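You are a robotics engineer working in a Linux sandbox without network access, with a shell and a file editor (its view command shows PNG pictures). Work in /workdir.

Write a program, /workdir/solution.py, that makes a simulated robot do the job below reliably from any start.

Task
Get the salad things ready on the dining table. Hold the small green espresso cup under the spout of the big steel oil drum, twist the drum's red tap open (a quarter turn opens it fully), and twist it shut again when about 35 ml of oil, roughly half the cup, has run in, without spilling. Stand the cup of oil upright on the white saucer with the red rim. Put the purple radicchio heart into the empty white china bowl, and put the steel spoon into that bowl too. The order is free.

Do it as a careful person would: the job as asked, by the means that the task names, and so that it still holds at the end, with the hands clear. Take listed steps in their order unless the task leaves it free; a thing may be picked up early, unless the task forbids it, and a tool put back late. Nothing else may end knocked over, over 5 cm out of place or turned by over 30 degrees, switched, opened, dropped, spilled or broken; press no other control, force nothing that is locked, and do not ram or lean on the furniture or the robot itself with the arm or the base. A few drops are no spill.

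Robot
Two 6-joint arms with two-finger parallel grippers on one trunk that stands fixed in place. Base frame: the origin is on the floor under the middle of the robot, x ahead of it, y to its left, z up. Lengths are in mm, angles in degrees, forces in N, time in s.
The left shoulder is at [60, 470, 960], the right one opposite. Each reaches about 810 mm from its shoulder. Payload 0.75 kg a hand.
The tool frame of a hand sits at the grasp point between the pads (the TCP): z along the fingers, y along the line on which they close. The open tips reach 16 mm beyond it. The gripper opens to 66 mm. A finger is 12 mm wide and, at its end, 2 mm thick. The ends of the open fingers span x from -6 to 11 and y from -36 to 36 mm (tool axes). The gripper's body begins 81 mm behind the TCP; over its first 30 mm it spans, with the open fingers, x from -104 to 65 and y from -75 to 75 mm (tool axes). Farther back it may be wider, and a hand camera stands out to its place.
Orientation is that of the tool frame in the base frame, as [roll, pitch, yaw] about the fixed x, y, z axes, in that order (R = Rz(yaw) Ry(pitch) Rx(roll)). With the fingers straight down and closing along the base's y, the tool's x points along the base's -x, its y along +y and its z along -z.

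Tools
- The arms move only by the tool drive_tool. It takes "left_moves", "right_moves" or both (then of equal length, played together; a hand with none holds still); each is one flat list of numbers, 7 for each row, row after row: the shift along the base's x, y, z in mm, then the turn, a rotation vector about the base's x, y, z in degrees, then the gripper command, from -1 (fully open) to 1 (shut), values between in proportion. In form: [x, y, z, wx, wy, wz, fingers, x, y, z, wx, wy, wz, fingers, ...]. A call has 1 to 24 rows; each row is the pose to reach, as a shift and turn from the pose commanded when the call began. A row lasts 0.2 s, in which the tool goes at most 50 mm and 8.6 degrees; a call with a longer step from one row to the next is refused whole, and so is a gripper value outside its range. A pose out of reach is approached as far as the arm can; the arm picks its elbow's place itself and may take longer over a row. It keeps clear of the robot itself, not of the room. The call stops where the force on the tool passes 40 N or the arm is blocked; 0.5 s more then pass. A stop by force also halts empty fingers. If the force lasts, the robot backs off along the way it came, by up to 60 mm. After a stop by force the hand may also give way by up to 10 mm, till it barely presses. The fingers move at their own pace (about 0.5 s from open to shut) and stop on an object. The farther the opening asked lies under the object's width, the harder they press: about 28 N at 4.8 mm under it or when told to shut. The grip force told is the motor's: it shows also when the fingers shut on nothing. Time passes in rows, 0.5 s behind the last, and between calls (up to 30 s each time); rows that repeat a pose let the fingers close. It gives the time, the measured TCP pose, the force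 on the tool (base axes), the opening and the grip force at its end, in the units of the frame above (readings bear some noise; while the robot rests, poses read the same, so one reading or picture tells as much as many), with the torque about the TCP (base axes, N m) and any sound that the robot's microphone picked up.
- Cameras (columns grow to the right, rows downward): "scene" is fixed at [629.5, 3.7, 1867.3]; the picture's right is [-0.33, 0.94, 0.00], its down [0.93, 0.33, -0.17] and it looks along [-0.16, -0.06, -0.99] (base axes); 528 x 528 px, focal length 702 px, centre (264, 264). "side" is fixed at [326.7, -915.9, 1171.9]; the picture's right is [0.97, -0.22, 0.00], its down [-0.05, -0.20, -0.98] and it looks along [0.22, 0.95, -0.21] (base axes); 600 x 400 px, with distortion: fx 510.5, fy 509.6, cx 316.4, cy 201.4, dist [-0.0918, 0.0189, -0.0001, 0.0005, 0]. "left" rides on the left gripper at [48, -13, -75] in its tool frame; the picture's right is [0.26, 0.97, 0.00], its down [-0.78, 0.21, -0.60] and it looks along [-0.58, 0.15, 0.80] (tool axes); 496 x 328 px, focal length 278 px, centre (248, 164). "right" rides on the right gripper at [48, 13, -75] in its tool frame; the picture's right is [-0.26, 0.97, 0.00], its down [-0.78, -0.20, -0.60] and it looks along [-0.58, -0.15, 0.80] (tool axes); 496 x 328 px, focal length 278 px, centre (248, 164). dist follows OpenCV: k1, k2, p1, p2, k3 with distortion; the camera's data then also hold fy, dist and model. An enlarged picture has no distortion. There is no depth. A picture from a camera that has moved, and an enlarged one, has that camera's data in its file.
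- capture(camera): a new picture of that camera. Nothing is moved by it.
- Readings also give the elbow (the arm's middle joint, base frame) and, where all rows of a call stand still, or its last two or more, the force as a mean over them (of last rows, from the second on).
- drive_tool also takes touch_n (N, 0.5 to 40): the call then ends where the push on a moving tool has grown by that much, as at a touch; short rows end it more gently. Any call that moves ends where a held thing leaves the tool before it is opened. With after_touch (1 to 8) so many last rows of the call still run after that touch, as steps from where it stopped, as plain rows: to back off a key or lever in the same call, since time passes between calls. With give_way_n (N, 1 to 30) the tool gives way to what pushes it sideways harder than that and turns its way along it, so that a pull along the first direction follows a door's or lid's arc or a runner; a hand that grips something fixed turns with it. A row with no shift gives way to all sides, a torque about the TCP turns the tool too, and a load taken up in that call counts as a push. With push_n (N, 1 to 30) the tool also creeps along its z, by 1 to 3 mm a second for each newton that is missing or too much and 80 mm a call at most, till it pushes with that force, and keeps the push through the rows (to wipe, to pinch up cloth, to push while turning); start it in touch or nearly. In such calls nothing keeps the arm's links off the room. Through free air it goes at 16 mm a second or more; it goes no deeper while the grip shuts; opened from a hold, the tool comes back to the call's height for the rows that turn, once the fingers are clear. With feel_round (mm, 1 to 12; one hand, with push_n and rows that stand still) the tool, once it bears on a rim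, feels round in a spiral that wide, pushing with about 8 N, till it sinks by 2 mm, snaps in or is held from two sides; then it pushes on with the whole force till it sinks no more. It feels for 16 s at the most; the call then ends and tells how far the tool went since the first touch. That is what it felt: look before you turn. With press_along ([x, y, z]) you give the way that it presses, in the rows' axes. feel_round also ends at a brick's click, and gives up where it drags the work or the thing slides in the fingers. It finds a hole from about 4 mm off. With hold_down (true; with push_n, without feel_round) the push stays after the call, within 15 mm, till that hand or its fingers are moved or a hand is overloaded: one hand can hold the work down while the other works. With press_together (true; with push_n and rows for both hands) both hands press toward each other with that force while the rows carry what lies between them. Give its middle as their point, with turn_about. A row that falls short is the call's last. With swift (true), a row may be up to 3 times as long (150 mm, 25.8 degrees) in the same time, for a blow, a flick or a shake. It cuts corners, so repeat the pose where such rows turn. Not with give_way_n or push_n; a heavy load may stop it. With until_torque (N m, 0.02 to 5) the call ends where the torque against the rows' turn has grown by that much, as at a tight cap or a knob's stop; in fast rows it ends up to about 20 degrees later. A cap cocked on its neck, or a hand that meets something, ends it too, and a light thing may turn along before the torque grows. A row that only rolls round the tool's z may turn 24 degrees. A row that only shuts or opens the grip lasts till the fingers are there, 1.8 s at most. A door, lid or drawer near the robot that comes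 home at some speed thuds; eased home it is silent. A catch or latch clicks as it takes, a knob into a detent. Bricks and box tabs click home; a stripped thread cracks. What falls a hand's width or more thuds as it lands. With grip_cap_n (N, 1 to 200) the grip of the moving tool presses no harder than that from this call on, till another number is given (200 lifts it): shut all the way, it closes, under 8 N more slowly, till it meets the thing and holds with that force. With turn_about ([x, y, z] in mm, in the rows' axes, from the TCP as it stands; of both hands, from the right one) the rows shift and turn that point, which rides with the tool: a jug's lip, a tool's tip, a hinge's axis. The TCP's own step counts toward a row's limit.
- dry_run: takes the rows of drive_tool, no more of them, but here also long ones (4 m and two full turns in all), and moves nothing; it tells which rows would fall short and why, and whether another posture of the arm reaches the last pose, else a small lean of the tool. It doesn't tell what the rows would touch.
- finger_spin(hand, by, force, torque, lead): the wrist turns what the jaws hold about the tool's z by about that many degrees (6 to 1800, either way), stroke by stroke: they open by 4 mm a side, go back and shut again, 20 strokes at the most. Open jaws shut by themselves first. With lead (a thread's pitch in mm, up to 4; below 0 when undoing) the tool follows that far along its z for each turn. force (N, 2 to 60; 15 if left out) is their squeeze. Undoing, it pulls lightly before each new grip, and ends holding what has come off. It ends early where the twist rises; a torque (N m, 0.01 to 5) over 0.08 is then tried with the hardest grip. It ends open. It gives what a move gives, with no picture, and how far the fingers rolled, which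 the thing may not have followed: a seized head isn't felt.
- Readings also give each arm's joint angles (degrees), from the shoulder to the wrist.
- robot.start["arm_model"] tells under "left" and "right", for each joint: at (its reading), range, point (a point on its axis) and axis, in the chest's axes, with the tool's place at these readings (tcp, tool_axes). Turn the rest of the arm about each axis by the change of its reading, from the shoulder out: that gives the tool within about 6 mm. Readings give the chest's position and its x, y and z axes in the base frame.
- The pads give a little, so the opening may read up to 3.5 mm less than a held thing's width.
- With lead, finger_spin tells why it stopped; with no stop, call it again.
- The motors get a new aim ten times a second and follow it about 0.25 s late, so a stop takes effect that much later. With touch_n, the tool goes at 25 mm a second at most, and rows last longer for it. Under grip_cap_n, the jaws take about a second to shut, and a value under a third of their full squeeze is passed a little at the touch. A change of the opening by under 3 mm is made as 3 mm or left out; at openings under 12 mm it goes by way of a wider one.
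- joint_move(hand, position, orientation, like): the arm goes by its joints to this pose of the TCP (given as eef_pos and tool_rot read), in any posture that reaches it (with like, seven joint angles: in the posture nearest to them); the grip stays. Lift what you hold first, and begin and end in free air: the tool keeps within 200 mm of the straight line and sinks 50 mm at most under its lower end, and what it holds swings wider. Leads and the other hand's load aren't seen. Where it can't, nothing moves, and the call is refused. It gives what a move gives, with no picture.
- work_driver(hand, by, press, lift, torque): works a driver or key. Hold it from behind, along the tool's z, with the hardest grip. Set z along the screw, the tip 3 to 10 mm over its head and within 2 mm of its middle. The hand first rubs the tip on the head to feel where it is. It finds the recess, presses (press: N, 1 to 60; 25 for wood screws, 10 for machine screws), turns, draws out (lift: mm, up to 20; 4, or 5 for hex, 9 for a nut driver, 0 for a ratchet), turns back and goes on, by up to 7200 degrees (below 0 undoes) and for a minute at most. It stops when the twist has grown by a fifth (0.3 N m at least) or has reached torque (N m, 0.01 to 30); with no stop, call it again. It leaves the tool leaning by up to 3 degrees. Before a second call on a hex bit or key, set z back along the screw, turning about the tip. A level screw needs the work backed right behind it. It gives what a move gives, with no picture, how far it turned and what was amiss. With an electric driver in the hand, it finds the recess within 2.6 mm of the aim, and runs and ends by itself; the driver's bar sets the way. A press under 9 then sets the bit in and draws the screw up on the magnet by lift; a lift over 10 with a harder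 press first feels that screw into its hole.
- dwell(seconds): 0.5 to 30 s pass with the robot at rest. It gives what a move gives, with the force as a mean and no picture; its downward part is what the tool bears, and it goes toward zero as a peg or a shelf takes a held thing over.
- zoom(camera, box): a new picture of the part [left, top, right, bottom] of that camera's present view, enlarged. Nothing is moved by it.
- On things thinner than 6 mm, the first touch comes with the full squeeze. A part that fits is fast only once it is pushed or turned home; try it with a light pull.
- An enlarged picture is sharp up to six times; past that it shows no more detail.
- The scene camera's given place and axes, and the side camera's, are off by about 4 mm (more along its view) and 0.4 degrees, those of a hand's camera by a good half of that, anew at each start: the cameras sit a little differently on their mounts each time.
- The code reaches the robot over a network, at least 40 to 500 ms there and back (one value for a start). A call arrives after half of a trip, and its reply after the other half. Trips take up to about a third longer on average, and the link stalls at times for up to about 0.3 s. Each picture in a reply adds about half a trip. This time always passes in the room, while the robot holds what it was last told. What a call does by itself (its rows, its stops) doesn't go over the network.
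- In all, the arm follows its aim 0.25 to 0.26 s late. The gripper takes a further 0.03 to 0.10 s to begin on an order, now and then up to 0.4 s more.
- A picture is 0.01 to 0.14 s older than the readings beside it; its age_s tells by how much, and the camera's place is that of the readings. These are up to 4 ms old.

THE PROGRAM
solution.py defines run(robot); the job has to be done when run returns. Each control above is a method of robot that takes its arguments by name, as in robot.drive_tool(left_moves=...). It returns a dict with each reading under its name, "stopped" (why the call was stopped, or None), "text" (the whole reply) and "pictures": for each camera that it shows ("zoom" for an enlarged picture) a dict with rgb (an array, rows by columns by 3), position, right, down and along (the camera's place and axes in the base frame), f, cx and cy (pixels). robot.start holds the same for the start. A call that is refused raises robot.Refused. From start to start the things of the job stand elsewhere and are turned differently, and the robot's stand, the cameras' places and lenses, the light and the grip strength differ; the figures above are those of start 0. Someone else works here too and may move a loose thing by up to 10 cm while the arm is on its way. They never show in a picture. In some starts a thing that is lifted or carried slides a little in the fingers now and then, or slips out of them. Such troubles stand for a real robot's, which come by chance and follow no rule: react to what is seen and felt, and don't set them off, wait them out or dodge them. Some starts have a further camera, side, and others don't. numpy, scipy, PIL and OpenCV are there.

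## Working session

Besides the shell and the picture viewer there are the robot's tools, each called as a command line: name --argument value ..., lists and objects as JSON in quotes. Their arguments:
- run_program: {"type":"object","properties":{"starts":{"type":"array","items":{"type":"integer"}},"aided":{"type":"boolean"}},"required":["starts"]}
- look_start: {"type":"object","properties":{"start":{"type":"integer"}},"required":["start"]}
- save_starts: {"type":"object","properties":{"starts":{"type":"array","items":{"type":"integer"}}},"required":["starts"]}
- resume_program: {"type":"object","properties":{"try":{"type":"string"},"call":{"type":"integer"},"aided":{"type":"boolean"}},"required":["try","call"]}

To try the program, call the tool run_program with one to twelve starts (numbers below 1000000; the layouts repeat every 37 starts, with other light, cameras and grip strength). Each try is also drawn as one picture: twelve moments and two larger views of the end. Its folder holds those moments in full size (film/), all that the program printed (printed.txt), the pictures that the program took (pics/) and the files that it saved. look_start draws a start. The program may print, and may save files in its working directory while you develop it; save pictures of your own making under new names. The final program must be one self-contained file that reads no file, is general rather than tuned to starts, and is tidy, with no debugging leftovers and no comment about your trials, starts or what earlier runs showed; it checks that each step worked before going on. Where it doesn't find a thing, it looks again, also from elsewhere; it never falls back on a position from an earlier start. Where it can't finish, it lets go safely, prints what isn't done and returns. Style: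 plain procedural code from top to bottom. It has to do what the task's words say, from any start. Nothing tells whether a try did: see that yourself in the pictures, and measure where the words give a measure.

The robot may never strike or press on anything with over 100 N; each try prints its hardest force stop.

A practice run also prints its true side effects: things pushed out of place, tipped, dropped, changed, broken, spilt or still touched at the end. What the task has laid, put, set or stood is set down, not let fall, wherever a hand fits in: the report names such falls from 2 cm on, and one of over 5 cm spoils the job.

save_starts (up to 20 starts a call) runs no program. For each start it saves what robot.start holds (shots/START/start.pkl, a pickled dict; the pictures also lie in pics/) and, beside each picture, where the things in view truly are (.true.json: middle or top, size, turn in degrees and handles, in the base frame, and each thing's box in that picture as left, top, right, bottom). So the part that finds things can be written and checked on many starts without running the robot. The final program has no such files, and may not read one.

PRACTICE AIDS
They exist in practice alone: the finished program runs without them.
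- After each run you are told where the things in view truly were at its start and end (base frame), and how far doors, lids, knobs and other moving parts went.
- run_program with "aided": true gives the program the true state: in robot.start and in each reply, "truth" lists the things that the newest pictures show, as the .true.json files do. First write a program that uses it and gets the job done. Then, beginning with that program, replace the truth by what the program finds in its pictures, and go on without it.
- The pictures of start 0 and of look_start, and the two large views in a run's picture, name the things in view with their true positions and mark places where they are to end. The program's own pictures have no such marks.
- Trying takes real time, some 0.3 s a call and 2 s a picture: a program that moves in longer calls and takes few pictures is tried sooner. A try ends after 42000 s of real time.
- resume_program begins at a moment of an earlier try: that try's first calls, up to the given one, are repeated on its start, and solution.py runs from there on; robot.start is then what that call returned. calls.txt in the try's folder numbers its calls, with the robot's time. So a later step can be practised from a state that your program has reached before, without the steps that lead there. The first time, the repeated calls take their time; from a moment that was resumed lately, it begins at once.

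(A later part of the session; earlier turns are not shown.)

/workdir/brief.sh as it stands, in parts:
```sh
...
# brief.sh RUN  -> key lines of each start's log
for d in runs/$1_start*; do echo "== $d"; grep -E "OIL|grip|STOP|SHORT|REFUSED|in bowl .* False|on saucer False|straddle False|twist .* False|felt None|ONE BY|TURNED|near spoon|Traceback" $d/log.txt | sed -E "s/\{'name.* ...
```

```bash
cd /workdir && cat src/b_vision.py && cat wrap.py
```

```text
# Seeing

def solid_of(profile):
    return np.vstack([ring(radius, z) for radius, z in profile])


def rounded_box(xs, half_width, half_height):
    return np.vstack([grid((xs[0] + a, xs[1] - a), (b - half_width, half_width - b), (c - half_height, half_height - c))
                      for a, b, c in 1.5 * (1 - np.eye(3))])


CUP_BODY = solid_of([(16.5, -26), (24.3, -10.4), (26.2, 7), (27.4, 24.5), (26.3, 26)])
CUP_MOUTH = ring(24.8, 25.3)
RADICCHIO_RADII = np.array([37.0, 29.5, 27.0])
RADICCHIO = solid_of([(np.cos(a), np.sin(a)) for a in np.linspace(-1.5, 1.5, 13)]) * RADICCHIO_RADII
SPOON_HEAD = ring(1, 0) * [31.5, 19.5, 0] + [63, 0, 5]
SPOON_HANDLE = np.array([[x, side * half, z] for side in (-1, 1)
                         for x, half, z in ((-94, 2, -7), (-88, 6, -6), (-26, 4.5, -1), (26, 2.7, 6))])
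LEVER = rounded_box((-6, 53), 6, 6)
DRUM = np.vstack([grid((-330, -60), (-135, 135), (-114, -64)), ring(131, 235) - [193, 0, 0]])

# For each thing: the height of its origin, the shade that sets it off, the yaws to try, the share of its outline
# that must be seen, how far its yaw and tilt may be fitted, and its convex parts. A part's sign says whether it has
# more or less of that shade than what is around it.
MODELS = {
    "lever": dict(z=TABLE + 114, shade="red", yaws=range(140, 310, 6), sure=0.8, loose=(10, 1), parts=[(LEVER, 1)]),
    "bowl": dict(z=TABLE + 74, shade="light", yaws=[0], sure=0.6, loose=(0.1, 3), slack=2.0,
                 parts=[(ring(95, 0), 1), (ring(100, 0), -1)]),
    "saucer": dict(z=TABLE + 13, shade="red", yaws=[0], sure=0.6, loose=(0.1, 3),
                   parts=[(ring(55.5, 0), 1), (ring(51, 0), -1)]),
    "radicchio": dict(z=TABLE + 26, shade="purple", yaws=range(0, 180, 20), sure=0.7, loose=(1, 0.1), slack=2.0,
                      parts=[(RADICCHIO, 1)]),
    "cup": dict(z=TABLE + 26, shade="green", yaws=[0], sure=0.6, loose=(0.1, 4), parts=[(CUP_BODY, 1), (CUP_MOUTH, -1)]),
    "spoon": dict(z=TABLE + 9, shade="any", yaws=range(0, 360, 3), sure=0.72, loose=(10, 0.1),
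                  parts=[(SPOON_HEAD, 1), (SPOON_HANDLE, 1)]),
}
CLOSE_UPS = dict(MODELS, spoon=dict(MODELS["spoon"], sure=0.55),
                 cup=dict(MODELS["cup"], shade="flat green", sure=0.75, parts=[(CUP_BODY, 1)]))
CUP_RIM = dict(shade="green", loose=(0.1, 6), slack=0.7, parts=[(CUP_MOUTH, -1), (ring(27.6, 24.8), 1)])


def project(picture, points):
    d = points - picture["position"]
    depth = np.maximum(d @ picture["along"], 1.0)
    return (picture["cx"] + 1j * picture["cy"]) + picture["f"] * (d @ picture["right"] + 1j * (d @ picture["down"])) / depth


def sample(image, pixels):
    """An image's values at pixels, which are given as column + 1j * row."""
    at = (pixels - 0.5 - 0.5j).reshape(len(pixels), -1).astype(np.complex64)
    return cv2.remap(image.astype(np.float32), at.real, at.imag, cv2.INTER_LINEAR).reshape(pixels.shape + image.shape[2:])


def hull_of(pixels):
    return cv2.convexHull(np.c_[pixels.real, pixels.imag].astype(np.float32), returnPoints=False)[:, 0]


def behind(picture, points, margin=0.0):
    """The pixels that a convex body covers; the margin is an angle in radians."""
    pixels = project(picture, points)
    corners = pixels[hull_of(pixels)]
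    free = np.ones(picture["rgb"].shape[:2], np.uint8)
    cv2.fillConvexPoly(free, np.clip(np.c_[corners.real, corners.imag], -9999, 9999).astype(np.int32), 0)
    return cv2.distanceTransform(free, cv2.DIST_L2, 3) <= margin * picture["f"]


def facing(picture, centre, radius, grain, along=None):
    """The picture redrawn around a point, at grain mm a pixel, looking at that point or along a given direction."""
    along = unit(centre - picture["position"]) if along is None else along
    right = unit(picture["right"] - along * (picture["right"] @ along))
    size = int(2 * radius / grain)
    view = dict(position=picture["position"], along=along, right=right, down=np.cross(along, right),
                f=(centre - picture["position"]) @ along / grain, cx=0.0, cy=0.0)
    middle = size * (0.5 + 0.5j) - project(view, centre)
    view.update(cx=middle.real, cy=middle.imag)
    rows, columns = np.mgrid[:size, :size] + 0.5
    rays = along * view["f"] + (columns - view["cx"])[..., None] * right + (rows - view["cy"])[..., None] * view["down"]
    source = project(picture, picture["position"] + rays)
    blur = max(0.5 * picture["f"] / view["f"], 0.4)
    view["rgb"] = sample(cv2.GaussianBlur(picture["rgb"].astype(np.float32), (0, 0), blur), source)
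    view["seen"] = cv2.erode(sample(picture["seen"], source), np.ones((5, 5))) > 0.99
    return view


def redness(rgb):
    """Well above zero for red, well below for green, near zero for wood, cloth, china and steel."""
    return (rgb @ [1.0, -2.0, 1.0]) / (cv2.GaussianBlur(rgb.sum(-1), (0, 0), 6.0) + 30.0)


def purpleness(rgb):
    return np.clip(np.minimum(rgb @ [1.0, -1.0, 0.0], rgb @ [0.5, -2.5, 2.0]) / (rgb.sum(-1) + 60.0), 0.0, 0.07) * 12


def edges(view, shade, blur):
    """Edge strength, up to 1, and direction as complex numbers; for any shade the direction is doubled."""
    rgb = view["rgb"]
    red = redness(rgb)
    layers = {"red": 6 * red, "green": 9 * np.maximum(-red, -0.02), "flat green": 9 * np.clip(-red, -0.02, 0.15),
              "purple": purpleness(rgb), "light": 2 * np.log(rgb.mean(-1) + 20), "any": np.log(rgb + 20)}[shade]
    down, right = np.gradient(np.atleast_3d(cv2.GaussianBlur(layers, (0, 0), blur)), axis=(0, 1))
    slope = (right + 1j * down) * blur / 0.12
    slope = (slope ** 2).sum(-1) if shade == "any" else slope[..., 0] * np.abs(slope[..., 0])
    return view["seen"] * slope / (np.abs(slope) + 1)


def contour(view, model, x, count=60):
    """Points of the model's outline in its own frame, with their normals in the picture and the edges they expect."""
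    points, normals, signs = [], [], []
    for part, sign in model["parts"]:
        corners = part[hull_of(project(view, placed(part, x)))]
        corners = np.vstack([corners, corners[:1]])
        sides = np.diff(project(view, placed(corners, x)))
        run = np.r_[0, np.cumsum(np.abs(sides))]
        at = (np.arange(count) + 0.5) * run[-1] / count
        points.append(np.stack([np.interp(at, run, column) for column in corners.T], -1))
        normals.append(np.exp(1j * np.angle(-1j * sides))[np.searchsorted(run, at) - 1])
        signs.append(np.full(count, -sign))
    normals = np.concatenate(normals)
    return np.vstack(points), normals, normals ** 2 if model["shade"] == "any" else normals * np.concatenate(signs)


def size_of(model):
    return max(length(part).max() for part, _ in model["parts"])


def search(picture, model, guesses, reach, grain, along=None):
    """Slide the outline of each guessed pose across the picture by up to reach; the pose that fits best."""
    view = facing(picture, guesses[0][:3], reach + size_of(model) + 10, grain, along)
    field = edges(view, model["shade"], 1.0).astype(np.complex64)
    half = int(1.2 * size_of(model) / grain) + 2
    rows, columns = np.indices(field.shape)
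    best = (-1.0, guesses[0])
    for x in guesses:
        points, _, expected = contour(view, model, x)
        origin = project(view, x[:3])
        offsets = project(view, placed(points, x)) - origin
        kernel = np.zeros((2 * half + 1,) * 2, np.complex64)
        np.add.at(kernel, tuple(half - np.round([offsets.imag, offsets.real]).astype(int).clip(-half, half)), expected.conj())
        shifts = (columns + 1j * rows + 0.5 + 0.5j - origin) * ((x[:3] - view["position"]) @ view["along"]) / view["f"]
        scores = np.where(np.abs(shifts) <= reach, fftconvolve(field, kernel, "same").real / len(points), -1)
        shift = shifts.flat[scores.argmax()]
        if scores.max() > best[0]:
            best = (scores.max(), np.r_[x[:3] + shift.real * view["right"] + shift.imag * view["down"], x[3:]])
    return best[1]


def fit(picture, model, x, guess, doubt, grain=0.5):
    """Draw the outline onto the nearest edges; gives the pose and the share of the outline that edges confirm."""
    view = facing(picture, x[:3], size_of(model) + 15, grain)
    field = edges(view, model["shade"], 1.4)
    slack = model.get("slack", 1.0)
    for reach in (4.0, 2.5, 1.5, 1.2):
        points, normals, expected = contour(view, model, x)
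        offsets = np.arange(-reach * slack, reach * slack + 0.01, 0.1) / grain
        pixels = project(view, placed(points, x))[:, None] + offsets * normals[:, None]
        found = sample(np.dstack([field.real, field.imag]), pixels) @ [1, 1j]
        strength = (found * expected.conj()[:, None]).real
        weights = np.maximum(strength / (1.001 - np.abs(found)), 0) ** 3 + 1e-9
        targets = (pixels * weights).sum(1) / weights.sum(1)
        clear = strength.max(1) > 0.25

        def residuals(trial):
            off = ((project(view, placed(points, trial)) - targets) / normals).real * grain / (0.3 * reach * slack)
            return np.r_[clear * np.sign(off) * np.sqrt(np.log1p(off ** 2)), (trial - guess) / doubt]

        x = least_squares(residuals, x, x_scale=doubt, max_nfev=12).x
    seen = sample(view["seen"], project(view, placed(points, x))) > 0.5
    return x, clear.sum() / max(seen.sum(), 0.45 * len(seen))


def find_on_table(picture, name, centre, reach, grain):
    """An upright thing at the height of a point and within reach of it, in a picture from above."""
    model = MODELS[name]
    guesses = [upright(centre[:3], yaw) for yaw in model["yaws"]]
    x = search(picture, model, guesses, reach, grain, -UP)
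    return fit(picture, model, x, x, [5, 5, 0.1, 10, 0.1, 0.1])


def find_near(picture, model, guess, reach):
    """A thing that a hand camera sees near where it is expected; a shiny one shows no true size, so its height is kept."""
    yaw, tilt = model["loose"]
    shiny = model["shade"] == "any"
    turns = range(-3 * int(yaw / 3), int(yaw) + 1, 3)
    sight = unit(guess[:3] - picture["position"])
    depths = [0] if shiny else reach / 5 * np.array([0, -1, 1, -2, 2, -3, 3])
    guesses = [guess + np.r_[sight * depth, by, 0, 0] for depth in depths for by in turns]
    x = search(picture, model, guesses, reach, 1.2, -UP if shiny else None)
    return fit(picture, model, x, np.r_[x[:4], guess[4:]], [10, 10, 0.1 if shiny else 10, yaw, tilt, tilt])


def handle_yaw(picture, cup):
    yaws = np.arange(0.0, 360.0, 3.0)
    points = np.stack([cup[:3] + radius * level(yaws) + z * UP for radius, z in ((38, 18), (42, 16), (46, 12))])
    view = facing(picture, cup[:3], 60.0, 0.7)
    return yaws[sample(redness(view["rgb"]), project(view, points)).sum(0).argmin()]


def look(robot, camera, centre=None, radius=None, whole=None):
    """A new picture, or an enlarged one of a ball of space in a whole picture; what hands or drum cover is unseen."""
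    if centre is None:
        picture = robot.capture(camera=camera)["pictures"][camera]
    else:
        whole = whole or robot.start["pictures"][camera]
        rows, columns = whole["rgb"].shape[:2]
        half = min(whole["f"] * radius / ((centre - whole["position"]) @ whole["along"]), rows / 2, columns / 2)
        middle = project(whole, centre)
        middle = np.clip([middle.real, middle.imag], half, [columns - half, rows - half])
        picture = robot.zoom(camera=camera, box=np.r_[middle - half, middle + half].astype(int).tolist())["pictures"]["zoom"]
    picture = {key: np.asarray(picture[key]) for key in ("rgb", "position", "right", "down", "along", "f", "cx", "cy")}
    if camera == "scene":
        parts = [spread(part, arm["tcp"] - arm["bias"][0], arm["axes"]) for arm in arms.values() for part in hand_parts(arm["gap"])]
        parts += [placed(DRUM, things["lever"])] if "lever" in things else []
        covers = [behind(picture, part, 0.006) for part in parts if centre is None or part[:, 2].max() > centre[2]]
    else:
        covers = [behind(picture, spread(part, *pose(camera)), 0.03) for part in hand_parts(arms[camera]["gap"])[:2]]
    picture["seen"] = ~np.any(covers, 0)
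    return picture


def table_space():
    """Corners of the space over the table in front of the drum; until the tap is found, of all the arms can reach."""
    if "lever" in things:
        return placed(grid((-70, 310), (-250, 480), (-114, -60)), things["lever"])
    return grid((250, 900), (-350, 350), (TABLE, TABLE + 120))


def search_table(picture, name):
    """Places of a thing in a picture of the table, the likeliest first, each with its quality."""
    taken = [placed(DRUM if other == "lever" else MODELS[other]["parts"][0][0], things[other]) for other in things]
    seen = picture["seen"] & behind(picture, table_space())
    middle = np.r_[table_space().mean(0)[:2], MODELS[name]["z"]]
    for _ in range(3):
        seen &= ~np.any([behind(picture, points, 0.005) for points in taken], 0)
        x, quality = find_on_table(dict(picture, seen=seen), name, middle, 400.0, 1.6)
        taken = [placed(MODELS[name]["parts"][0][0], x)]
        yield x, quality


def from_above(robot, name, guess):
    """A thing's pose, if the scene camera shows it near a guess."""
    size = size_of(MODELS[name])
    picture = look(robot, "scene", guess[:3], 1.7 * size + 10)
    x, quality = find_on_table(picture, name, guess, 0.7 * size, 1.0)
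    if quality < MODELS[name]["sure"]:
        return None
    return upright(x[:3], handle_yaw(picture, x) if name == "cup" else x[3])


def seen_from_above(robot, name, guess):
    x = from_above(robot, name, guess)
    if x is not None:
        things[name] = x
    return x is not None


# ---- development wrapper ----
import traceback, time as _time
from PIL import Image
np.set_printoptions(precision=1,suppress=True,linewidth=220)
NAMES={'cup':'espresso cup','saucer':'saucer','radicchio':'radicchio heart','bowl':'china bowl','spoon':'spoon','lever':'oil tap'}
D={'n':0,'t':0,'T':{},'k':0}
def true_pose(n):
    t=D['T'].get(NAMES[n])
    if t is None: return None
    c=np.array(t['centre'],float); yaw=t.get('yaw',0)
    if n=='cup': c=c-11*level(yaw)
    if n=='saucer': c[2]=803
    if n=='bowl': c[2]=864
    if n=='radicchio': yaw+=90
    if n=='lever': c=np.array([*t['pivot'][:2],904.]); yaw=225+t['now']
    return np.r_[c,wrap(yaw),t.get('tilt',0),0]
def say(*a):
    with open('log.txt','a') as f: print(f"[{D['n']} {D['t']:.0f}s]",*a,file=f)
class Proxy:
    def __init__(s,r): s.r=r; s.start=D['start']=r.start; s.Refused=r.Refused; s.note(r.start)
    def note(s,rep):
        D['t']=rep.get('clock',D['t'])
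        if 'left_force' in rep: D['rep']=rep
        for t in rep.get('truth') or []: D['T'][t['name']]=t
    def __getattr__(s,k):
        def f(**kw):
            D['n']+=1
            try: rep=getattr(s.r,k)(**kw)
            except s.Refused as e: say('REFUSED',k,str(e)[:300]); raise
            s.note(rep)
            if rep.get('stopped'): say('STOPPED',k,rep['stopped'])
            if 'out of reach' in rep.get('text',''): say('SHORT',[l for l in rep['text'].split('\n') if 'out of reach' in l])
            if k in ('drive_tool','dry_run','joint_move'):
                with open('text.txt','a') as f: f.write(f"[{D['n']}] {rep.get('text')}\n")
            for key in rep:
                if 'sound' in key and rep[key]: say('SOUND',rep[key])
            return rep
        return f
def overlay(tag,p,model,x,size=260):
    rad=size_of(model)+20
    v=facing(p,x[:3],rad,2*rad/size); im=np.clip(v['rgb'],0,255).astype(np.uint8); im[~v['seen']]=im[~v['seen']]//2+np.uint8([0,0,70])
    for a in project(v,placed(contour(v,model,x)[0],x)): cv2.circle(im,(int(a.real),int(a.imag)),1,(0,255,255),-1)
    D['k']+=1; Image.fromarray(cv2.resize(im,(size,size))).save(f"o{D['n']:03d}_{D['k']:02d}_{tag}.png")
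def hook(name,after):
    f=globals()[name]
    def g(*a,**k):
        r=f(*a,**k); after(r,*a,**k); return r
    globals()[name]=g
def diff(x,n):
    t=true_pose(n)
    return '' if t is None else f'true {t[:5]} err {x[:3]-t[:3]}'
def _near(r,p,m,*a,**k):
    n=([n for n in MODELS if MODELS[n]['shade']==m['shade'].split()[-1] and n!='saucer']+['cup'])[0]; say('near',n,r[0],f'q{r[1]:.2f}',diff(r[0],n)); overlay(n,p,m,r[0])
hook('find_near',_near)
def _table(r,p,n,c,reach,grain):
    if reach<400 or r[1]<.5: say('top',n,r[0][:4],f'q{r[1]:.2f}',diff(r[0],n))
    if reach<400 and r[1]<.8: overlay('top'+n,p,MODELS[n],r[0])
hook('find_on_table',_table)
def hdr(axes): return Rotation.from_matrix(axes).as_euler('ZYZ',degrees=True)-[0,90,0]
def _follow(r,robot,hand,path,*a,**k):
    t,R=arm_pose(hand,path[-1]); A=arms[hand]
    say(' ',hand[0],len(path),'at',A['tcp'],hdr(A['axes']).round(),'err',A['tcp']-t,f"rot {length(turn_of(A['axes']@R.T)):.1f} gap {A['gap']:.1f}",'q',A['joints'].round()[[0,1,3,4,5,6]],'F',np.round(D['rep'][hand+'_force']),'sag',A['sag'][[1,3]],'' if r else 'STOP')
hook('follow',_follow)
hook('grip',lambda r,robot,hand,n,*a: say('grip',n,r,arms[hand]['gap'],'bias',arms[hand].get('bias',[0])[0]))
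hook('touch_down',lambda r,*a: say('touch',r))
hook('lies_in_bowl',lambda r,robot,n: say('in bowl',n,r,things.get(n),D['T'].get(NAMES[n])))
hook('stands_on_saucer',lambda r,robot: say('on saucer',r,things.get('cup'),D['T'].get(NAMES['cup'])))
hook('straddle',lambda r,*a: say('straddle',r))
hook('one_by_one',lambda r,*a: say('ONE BY ONE'))
hook('turn_cup',lambda r,*a: say('TURNED CUP'))
hook('fit',lambda r,p,m,x,g,doubt,*a: say('bowlfit',r[0],f'q{r[1]:.2f}') if list(doubt)==[5,5,0.1,10,5,5] else None)
hook('fork_slant',lambda r: say('slant',r))
def _oil(r,p,cup):
    e=local(p['position'],cup)-25*UP
    say('OIL',round(r,1),cup,f'elev {np.degrees(np.arctan2(e[2],length(e[:2]))):.0f}',D['T'].get(NAMES['cup'])); overlay('oil',p,CUP_RIM,cup,400); keep('oil',p)
hook('oil_in',_oil)
hook('twist_tap',lambda r,robot,lv,sl,h: say('twist',h,r))
hook('feel_lever',lambda r,*a: say('felt',r,'scene',things['lever'],'true',true_pose('lever')))
hook('cup_is_off',lambda r,*a: say('cup is off',r,local(true_pose('cup')[:3],true_pose('lever')) if true_pose('cup') is not None else ''))
def _swivel(r,robot,hand,q,offs,*a):
    A=arms[hand]; say('  swivel',hand[0],np.array(offs),f'-> {r:.1f}','at',A['tcp'],f"gap {A['gap']:.1f}",'dq',(A['joints']-q).round(2).tolist(),'F',np.round(D['rep'][hand+'_force']),'tap',(D['T'].get('oil tap') or {}).get('now'),(D['T'].get('oil tap') or {}).get('pivot'))
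hook('swivel',_swivel)
_run=run
def run(robot):
    try: (globals().get('trial') or _run)(Proxy(robot))
    except Exception: say(traceback.format_exc()); print('CRASH',traceback.format_exc()[-300:])
    say('end')
import pickle
def dump(tag):
    pickle.dump((arms,things,D['start'],oil),open(f"state_{D['n']:03d}_{tag}.pkl",'wb'))
def restore(robot,path):
    import glob
    f=glob.glob('/workdir/runs/'+path+'*.pkl')[0]
    a,t,s,o=pickle.load(open(f,'rb')); oil.update(o); arms.update(a); things.update(t); robot.start=D['start']=s; D['n']=int(f.split('state_')[1][:3])
for _n in ('survey','put_in_bowl','pick_cup','stand_beside_spout','hold_under_spout','work_tap','fill_cup','feel_lever','measure_oil'):
    if _n in globals(): hook(_n,lambda r,*a,_n=_n,**k: dump(_n))
def keep(tag,p):
    pickle.dump((p,dict(D['T']),dict(things),{h:dict(arms[h]) for h in arms}),open(f"k{D['n']:03d}_{tag}.pkl",'wb'))
```

```bash
cd /workdir && ls runs/035_start58/ | head -40; sed -n 1,45p runs/035_start58/log.txt | cut -c1-230
```

```text
calls.txt
film
film.png
k138_oil.pkl
k152_oil.pkl
k165_oil.pkl
log.txt
o018_01_spoon.png
o055_02_radicchio.png
o057_03_radicchio.png
o080_04_cup.png
o082_05_cup.png
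o113_06_lever.png
o115_07_lever.png
o138_08_cup.png
o138_09_oil.png
o152_10_cup.png
o152_11_oil.png
o165_12_cup.png
o165_13_oil.png
o183_14_topcup.png
o204_15_cup.png
o206_16_cup.png
pics
printed.txt
solution.py
state_014_survey.pkl
state_049_put_in_bowl.pkl
state_051_survey.pkl
state_073_put_in_bowl.pkl
state_074_survey.pkl
state_084_pick_cup.pkl
state_097_stand_beside_spout.pkl
state_106_hold_under_spout.pkl
state_123_feel_lever.pkl
state_138_measure_oil.pkl
state_152_measure_oil.pkl
state_165_measure_oil.pkl
state_177_fill_cup.pkl
state_177_work_tap.pkl
[4 4s] top lever [604.5  70.4 904.  224.3] q1.00 true [ 608.   71.  904. -135.    0.] err [-3.5 -0.6 -0. ]
[6 4s] top bowl [ 695.7 -217.7  864.1   -0.5] q0.98 true [ 700. -219.  864.  135.    0.] err [-4.3  1.3  0.1]
[7 4s] top saucer [377.3  30.5 803.   -2.3] q0.16 true [382.  28. 803. 135.   0.] err [-4.7  2.5  0. ]
[8 4s] top saucer [379.5  28.5 803.1   0.9] q1.00 true [382.  28. 803. 135.   0.] err [-2.5  0.5  0.1]
[10 4s] top radicchio [654.5 -35.2 816.   52.8] q1.00 true [ 658.  -35.  816. -135.    0.] err [-3.5 -0.2 -0. ]
[12 4s] top cup [448.  111.  816.   -1.1] q0.98 true [450.6 111.2 816.  -48.    0. ] err [-2.6 -0.2  0. ]
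[14 4s] top spoon [489.1 -72.4 799.  221.9] q0.84 true [ 491.  -75.  799. -138.    0.] err [-1.9  2.6 -0. ]
[15 4s] top spoon [489.1 -72.5 799.  222. ] q0.82 true [ 491.  -75.  799. -138.    0.] err [-1.9  2.5 -0. ]
[16 18s]   r 20 at [ 432.7 -124.4  956. ] [33. 89. -9.] err [ 1.  -0.2 -0.6] rot 0.5 gap 66.0 q [43. 31. 65. -0. 83.  1.] F [-18. -18.  -6.] sag [1.5 0.6] 
[17 20s]   r 5 at [ 432.8 -122.3  913.6] [34. 89. -8.] err [0.9 1.6 2. ] rot 0.5 gap 66.0 q [43. 33. 70. -0. 76.  1.] F [5. 3. 6.] sag [1.5 0.4] 
[18 20s] near spoon [492.5 -69.2 799.  219.7   0.   -0. ] q0.84 true [ 491.  -75.  799. -138.    0.] err [ 1.5  5.8 -0. ]
[19 23s]   r 9 at [494.1 -68.7 841.7] [31. 87. -8.] err [-0.7 -1.4 -1.2] rot 0.5 gap 35.1 q [43. 57. 39. -0. 81.  3.] F [-25. -24.  -1.] sag [1.5 0.4] 
[20 24s]   r 6 at [494.9 -67.4 819.1] [36. 87. -4.] err [ 0.1 -0.1  1.2] rot 0.3 gap 35.1 q [43. 58. 41. -0. 78.  4.] F [1. 2. 5.] sag [1.5 0.4] 
[21 26s]   r 7 at [495.2 -68.5 809.1] [33. 87. -6.] err [ 0.3 -1.1 -2. ] rot 0.1 gap 35.1 q [43. 59. 42. -0. 76.  4.] F [9. 8. 5.] sag [1.5 0.4] 
[22 28s]   r 5 at [495.2 -68.4 808.7] [34. 87. -6.] err [ 0.3 -1.   3.6] rot 0.1 gap 34.8 q [43. 59. 42. -0. 76.  3.] F [16. 14. 13.] sag [1.5 0.4] 
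[23 30s]   r 7 at [495.3 -68.3 808.6] [35. 87. -5.] err [ 0.4 -0.9  9.5] rot 0.5 gap 34.9 q [43. 59. 42. -0. 76.  3.] F [-11. -12.  15.] sag [1.5 0.4] 
[24 31s]   r 2 at [495.3 -68.4 808.8] [33. 87. -7.] err [ 0.2 -0.4 -0. ] rot 0.1 gap 34.9 q [43. 59. 42. -1. 76.  3.] F [17. 16. 10.] sag [1.5 0.4] 
[24 31s] touch True
[25 32s]   r 3 at [494.3 -68.  808. ] [36. 87. -4.] err [-1.   0.4 -0.8] rot 0.2 gap 16.2 q [43. 59. 42. -0. 76.  3.] F [0. 2. 4.] sag [1.5 0.4] 
[26 35s] grip spoon True 6.0 bias [3.6 1.5 0.9]
[27 37s]   r 6 at [493.2 -71.3 861.6] [37. 88. -3.] err [-0.5 -1.4 -7.3] rot 0.7 gap 6.0 q [43. 56. 38. -0. 85.  3.] F [-3. -3. -9.] sag [1.5 0.4] 
[28 39s] STOPPED drive_tool stopped in row 5 (right hand): the force on the tool passed its limit at 40 N (the readings are from after the stop); the commanded pose is now the measured one
[28 39s]   r 19 at [514.4 -83.  879. ] [29. 84. -4.] err [-176.   168.1  -56.4] rot 73.1 gap 6.0 q [41. 54. 39. -1. 82.  8.] F [-22. -19.  -5.] sag [1.5 0.4] STOP
[29 42s] STOPPED drive_tool stopped in row 8 (right hand): the force on the tool passed its limit at 40 N (the readings are from after the stop); the commanded pose is now the measured one
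[29 42s]   r 39 at [526.9 -92.3 881.9] [23. 82. -5.] err [-163.5  158.8  -53.5] rot 67.8 gap 6.0 q [40. 53. 40. -2. 80. 12.] F [-20. -17.  -4.] sag [1.5 0.4] STOP
[31 46s]   r 15 at [529.1 -89.3 916.2] [28. 79. -0.] err [ -1.2   0.5 -13.6] rot 1.3 gap 6.0 q [40. 50. 39. -2. 80. 12.] F [10.  8. -5.] sag [1.5 0.4] 
[33 50s]   r 15 at [ 687.3 -245.4  912.5] [ 2. 59. 37.] err [ -2.9   4.3 -10.4] rot 1.2 gap 1.6 q [ 23.  50.  44. -13.  57.  62.] F [21. 10.  4.] sag [1.5 0.4] 
[33 50s] ONE BY ONE
[34 53s]   r 8 at [ 687.5 -247.5  924.1] [ 2. 58. 37.] err [ -2.9   3.6 -11.3] rot 1.0 gap 1.6 q [ 23.  49.  45. -13.  56.  63.] F [29. 13. -2.] sag [1.8 0.8] 
[35 53s] top bowl [ 751.7 -249.9  864.1    2.3] q1.00 true [ 755. -252.  864.  145.    0.] err [-3.3  2.1  0.1]
[36 55s]   r 6 at [ 668.5 -246.4  972.8] [ 2. 58. 37.] err [-2.3  1.6 -8.9] rot 0.9 gap 1.6 q [ 24.  44.  45. -12.  62.  62.] F [ -1.  -2. -10.] sag [1.8 0.8] 
[38 64s]   r 36 at [ 716.8 -234.9  939.4] [ 29.  46. -47.] err [-2.   2.1 -1.5] rot 0.5 gap 1.6 q [ 17.  48.  48.  12.  41. -64.] F [-0.  1.  5.] sag [1.6 0.8] 
[39 64s] top bowl [ 751.7 -249.9  864.1    2.3] q0.97 true [ 755. -252.  864.  145.    0.] err [-3.3  2.1  0.1]
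[40 68s]   r 11 at [ 744.  -217.6  879.1] [ 29.  46. -47.] err [-2.6  3.7 -3. ] rot 0.7 gap 1.6 q [ 18.  63.  32.  10.  43. -62.] F [-36. -12.   1.] sag [1.6 0.8] 
[41 70s]   r 7 at [ 742.1 -214.3  867.8] [ 29.  46. -48.] err [-1.9  3.3 -3.3] rot 0.9 gap 1.8 q [ 19.  63.  33.  10.  41. -63.] F [-35. -10.   2.] sag [1.6 0.8] 
[42 71s]   r 5 at [ 743.2 -212.   865. ] [ 28.  46. -48.] err [-0.8  5.6 -0.1] rot 1.1 gap 1.8 q [ 19.  63.  34.  10.  40. -63.] F [-7. -1.  2.] sag [1.6 0.8] 
[43 73s]   r 7 at [ 742.5 -211.7  860.6] [ 29.  46. -48.] err [-1.5  5.9  1.5] rot 1.3 gap 1.8 q [ 19.  63.  34.  11.  39. -64.] F [-31. -10.   3.] sag [1.6 0.8] 
[43 73s] touch False
[45 77s]   r 8 at [ 715.4 -229.9  931.1] [ 28.  47. -49.] err [-1.3  2.4 -7.9] rot 0.9 gap 33.8 q [ 18.  49.  48.  10.  40. -63.] F [33. 12. -2.] sag [1.6 0.8] 
[46 82s]   r 24 at [ 366.7 -414.2 1065.6] [10. 54. -1.] err [-3.5  1.1  5.7] rot 1.2 gap 33.8 q [ 11. -31. 125.  -1.  50.   0.] F [12.  4.  6.] sag [0.9 0.8] 
[48 83s] top bowl [ 748.7 -250.1  864.1    0.8] q0.97 true [ 753. -252.  864.  146.    0.] err [-4.3  1.9  0.1]
[49 83s] bowlfit [ 727.3 -196.8  840.1  288.5   28.4   17.2] q0.56
[49 83s] in bowl spoon True [ 727.3 -196.8  840.1  288.5   28.4   17.2] {'name': 'spoon', 'centre': [740.0, -215.0, 839.0], 'size': [189.0, 39.0, 18.0], 'yaw': -70.0, 'tilt': 156, 'foot_top_z': [791.0, 887.0], 'handles': [[732.0, 
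[50 83s] top saucer [379.4  28.4 803.1   0.6] q1.00 true [382.  28. 803. 135.   0.] err [-2.6  0.4  0.1]
[51 83s] top cup [448.  110.9 816.   -0.8] q0.98 true [450.6 111.2 816.  -48.    0. ] err [-2.6 -0.2  0. ]
```

```bash
cd /workdir; grep -h "STOP" runs/03[45]_start*/log.txt | grep -v STOPPED | cut -c1-200 | head -60
```

```text
[61 101s]   r 8 at [ 728.6 -211.5  846.2] [ 26.  50. -20.] err [ 22.1  10.4 -72.8] rot 0.5 gap 66.1 q [ 20.  62.  37.   5.  42. -28.] F [-33. -12.   0.] sag [1.6 0.3] STOP
[62 103s]   r 14 at [ 722.5 -213.6  838.2] [ 26.  52. -19.] err [ 16.    8.3 -80.8] rot 1.9 gap 66.1 q [ 20.  62.  39.   6.  41. -28.] F [-2. -0.  1.] sag [1.6 0.3] STOP
[116 220s]   l 5 at [589.4  37.  854.2] [-10.  61.  -1.] err [ 1.  -5.1 21. ] rot 2.6 gap 52.8 q [ 44.  70.  15. -17.  71.  38.] F [-5.  6. -0.] sag [1.6 0.2] STOP
[39 65s]   r 8 at [ 746.7 -200.7  880. ] [ 23.  41. 130.] err [ 26.   11.5 -68.7] rot 0.6 gap 33.6 q [ 21.  61.  37.   2.  33. 127.] F [-19.  -8.   3.] sag [1.8 0.2] STOP
[57 101s]   r 6 at [634.2 -45.  868.2] [ 7. 35. 40.] err [  6.   -0.2 -14.5] rot 0.5 gap 25.5 q [ 44.  60.  45. 128. -40. -72.] F [-3. -4. -1.] sag [1.3 0.8] STOP
[103 175s]   l 23 at [613.1 108.  858.4] [-34.  34.   2.] err [ 1.  -0.6 -0.3] rot 0.3 gap 52.4 q [ 33.  43.  81. -83.  -0.  81.] F [-1.  1.  1.] sag [1.6 0.5] STOP
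[156 271s]   l 15 at [620.2 104.4 860.6] [-33.  34.   2.] err [3.2 2.1 0.6] rot 1.9 gap 52.4 q [ 33.  44.  79. -33.   1.  30.] F [-0.  2.  1.] sag [1.6 0.5] STOP
[191 328s]   l 22 at [500.6 189.1 976.7] [-32.  33.   7.] err [ 55.1 123.9  76.6] rot 22.8 gap 66.0 q [ 33.   8. 114. -20.   1.  13.] F [ 5. -3. -3.] sag [1.5 0.5] STOP
[28 39s]   r 19 at [514.4 -83.  879. ] [29. 84. -4.] err [-176.   168.1  -56.4] rot 73.1 gap 6.0 q [41. 54. 39. -1. 82.  8.] F [-22. -19.  -5.] sag [1.5 0.4] STOP
[29 42s]   r 39 at [526.9 -92.3 881.9] [23. 82. -5.] err [-163.5  158.8  -53.5] rot 67.8 gap 6.0 q [40. 53. 40. -2. 80. 12.] F [-20. -17.  -4.] sag [1.5 0.4] STOP
[62 101s]   r 27 at [ 652.7 -214.9  928.7] [-6. 65.  1.] err [ 282.5  200.4 -131.2] rot 19.5 gap 65.7 q [ 27.  52.  36. -14.  71.  36.] F [-5. -4.  0.] sag [1.4 0.8] STOP
[37 65s]   r 8 at [ 698.  -174.5  876.2] [ 13.  53. 133.] err [ 22.5   3.8 -74.2] rot 0.9 gap 33.9 q [ 27.  59.  37. -12.  49. 152.] F [-31. -16.  -0.] sag [1.4 0.6] STOP
[38 67s]   r 14 at [ 693.1 -175.7  879.7] [ 12.  54. 132.] err [ 17.6   2.6 -70.7] rot 1.6 gap 33.9 q [ 28.  57.  38. -12.  49. 152.] F [-19.  -9.   1.] sag [1.4 0.6] STOP
[40 70s]   r 15 at [ 696.8 -174.1  911.2] [ 13.  51. 133.] err [  0.2  -0.  -86.9] rot 6.7 gap 33.9 q [ 28.  55.  39. -12.  49. 152.] F [6. 1. 4.] sag [1.4 0.6] STOP
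[68 129s]   r 8 at [ 696.7 -248.   840.8] [ 31.  63. -14.] err [ 14.9   9.3 -79.4] rot 0.3 gap 66.0 q [ 17.  60.  37.   7.  57. -31.] F [-11.  -4.   0.] sag [1.3 0.5] STOP
[70 134s]   r 26 at [ 679.3 -257.6  911.2] [ 31.  64. -14.] err [ 309.1  157.7 -148.7] rot 35.1 gap 66.0 q [ 17.  51.  42.   7.  62. -30.] F [-32. -10.  -3.] sag [1.3 0.5] STOP
[71 136s]   r 57 at [ 675.6 -261.8  906.2] [ 31.  65. -14.] err [ 305.4  153.5 -153.7] rot 34.9 gap 66.0 q [ 17.  50.  43.   7.  62. -30.] F [-6. -1. -0.] sag [1.3 0.5] STOP
[62 114s]   r 27 at [ 655.2 -224.3  921.1] [-7. 65.  2.] err [ 285.   191.  -138.8] rot 21.1 gap 65.8 q [ 26.  52.  37. -14.  70.  38.] F [-27. -14.  -6.] sag [1.4 0.5] STOP
[63 116s]   r 59 at [ 654.  -226.7  920.1] [-7. 66.  2.] err [ 283.8  188.6 -139.8] rot 21.0 gap 65.8 q [ 26.  52.  38. -14.  70.  37.] F [-27. -14.  -6.] sag [1.4 0.5] STOP
[65 119s]   r 15 at [ 655.8 -225.1  959.2] [-2. 63.  6.] err [   8.6    5.3 -107.8] rot 9.3 gap 65.8 q [ 26.  48.  38. -14.  70.  37.] F [-18.  -8.  -3.] sag [1.4 0.5] STOP
[112 203s]   r 2 at [642.7  45.9 917. ] [ 48.  14. 180.] err [0.1 0.7 0.1] rot 0.3 gap 6.2 q [39. 64. 40. 92.  9. 85.] F [ 3.  2. -5.] sag [1.9 0.5] STOP
```

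```bash
cd /workdir && grep -h "near spoon" runs/03[1-5]_start*/log.txt | sed -E 's/.* q([0-9.]+) .*err (.*)/\1 \2/' | sort | head -24; echo; grep -hE "bowlfit" -A1 runs/03[1-5]_start*/log.txt | grep -E "bowlfit|in bowl" | paste - - | sed -E "s/\{'name.*'tilt': ([0-9]+).*/tilt \1/; s/\{'name.*//" | awk '{print}' | sed -E 's/.*bowlfit \[[^]]*\] q([0-9.]+).*in bowl ([a-z]+) ([A-Za-z]+).*(tilt [0-9]+)?$/\2 \1 \3/' | sort | tr '\n' ';'
```

```text
0.54 [-151.5  342.6  -47. ]
0.54 [-182.7  -68.4  -47. ]
0.55 [-182.7  -68.5  -47. ]
0.56 [-188.8  -67.9  -47. ]
0.62 [ 5.6 -7.9 -0. ]
0.74 [-5.7 -5.3 -0. ]
0.75 [-0.7 -2.2 -0. ]
0.76 [-5.7 -5.3 -0. ]
0.81 [-4.2 -9.8 -0.1]
0.82 [ -5.3 -10.2  -0. ]
0.82 [ -6.  -10.7  -0. ]
0.82 [ -6.4 -10.8  -0. ]
0.82 [-1.8 -5.8 -0.1]
0.82 [3.1 1.6 0. ]
0.84 [ 1.5  5.8 -0. ]
0.84 [-0.3  6.  -0. ]
0.84 [-8.3 -2.9 -0.1]
0.85 [ 0.8 -5.9 -0. ]
0.85 [ 1.3 -2.6 -0.1]
0.86 [ 3.1 -8.6 -0. ]
0.86 [-3.9  0.8 -0. ]
0.87 [ 1.3  7.7 -0. ]
0.88 [ -9.6 -10.8  -0. ]
0.88 [ 4.8  0.  -0. ]

radicchio 0.00 False;radicchio 0.00 False;radicchio 0.58 False;radicchio 0.65 True;radicchio 0.72 True;radicchio 0.80 True;radicchio 0.83 True;radicchio 0.85 True;radicchio 0.88 True;radicchio 0.90 True;radicchio 0.90 True;radicchio 0.92 True;radicchio 0.92 True;radicchio 0.92 True;radicchio 0.92 True;radicchio 0.95 True;radicchio 0.97 True;radicchio 0.97 True;radicchio 0.97 True;radicchio 0.97 True;radicchio 0.97 True;radicchio 0.98 True;radicchio 0.98 True;radicchio 0.98 True;radicchio 1.00 True;radicchio 1.00 True;radicchio 1.00 True;radicchio 1.00 True;radicchio 1.00 True;radicchio 1.00 True;radicchio 1.00 True;radicchio 1.00 True;radicchio 1.00 True;radicchio 1.00 True;radicchio 1.00 True;radicchio 1.00 True;radicchio 1.00 True;radicchio 1.00 True;spoon 0.43 False;spoon 0.43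 False;spoon 0.56 True;spoon 0.62 True;spoon 0.63 True;spoon 0.68 True;spoon 0.75 True;spoon 0.77 True;spoon 0.79 True;spoon 0.80 True;spoon 0.84 True;spoon 0.85 True;spoon 0.85 True;spoon 0.86 True;spoon 0.86 True;spoon 0.88 True;spoon 0.88 True;spoon 0.89 True;spoon 0.90 True;spoon 0.91 True;spoon 0.91 True;spoon 0.91 True;spoon 0.91 True;spoon 0.92 True;spoon 0.92 True;spoon 0.92 True;spoon 0.93 True;spoon 0.93 True;spoon 0.93 True;spoon 0.93 True;spoon 0.93 True;spoon 0.93 True;spoon 0.94 True;spoon 0.94 True;spoon 0.95 True;spoon 0.96 True;spoon 0.96 True;spoon 0.97 True;
```

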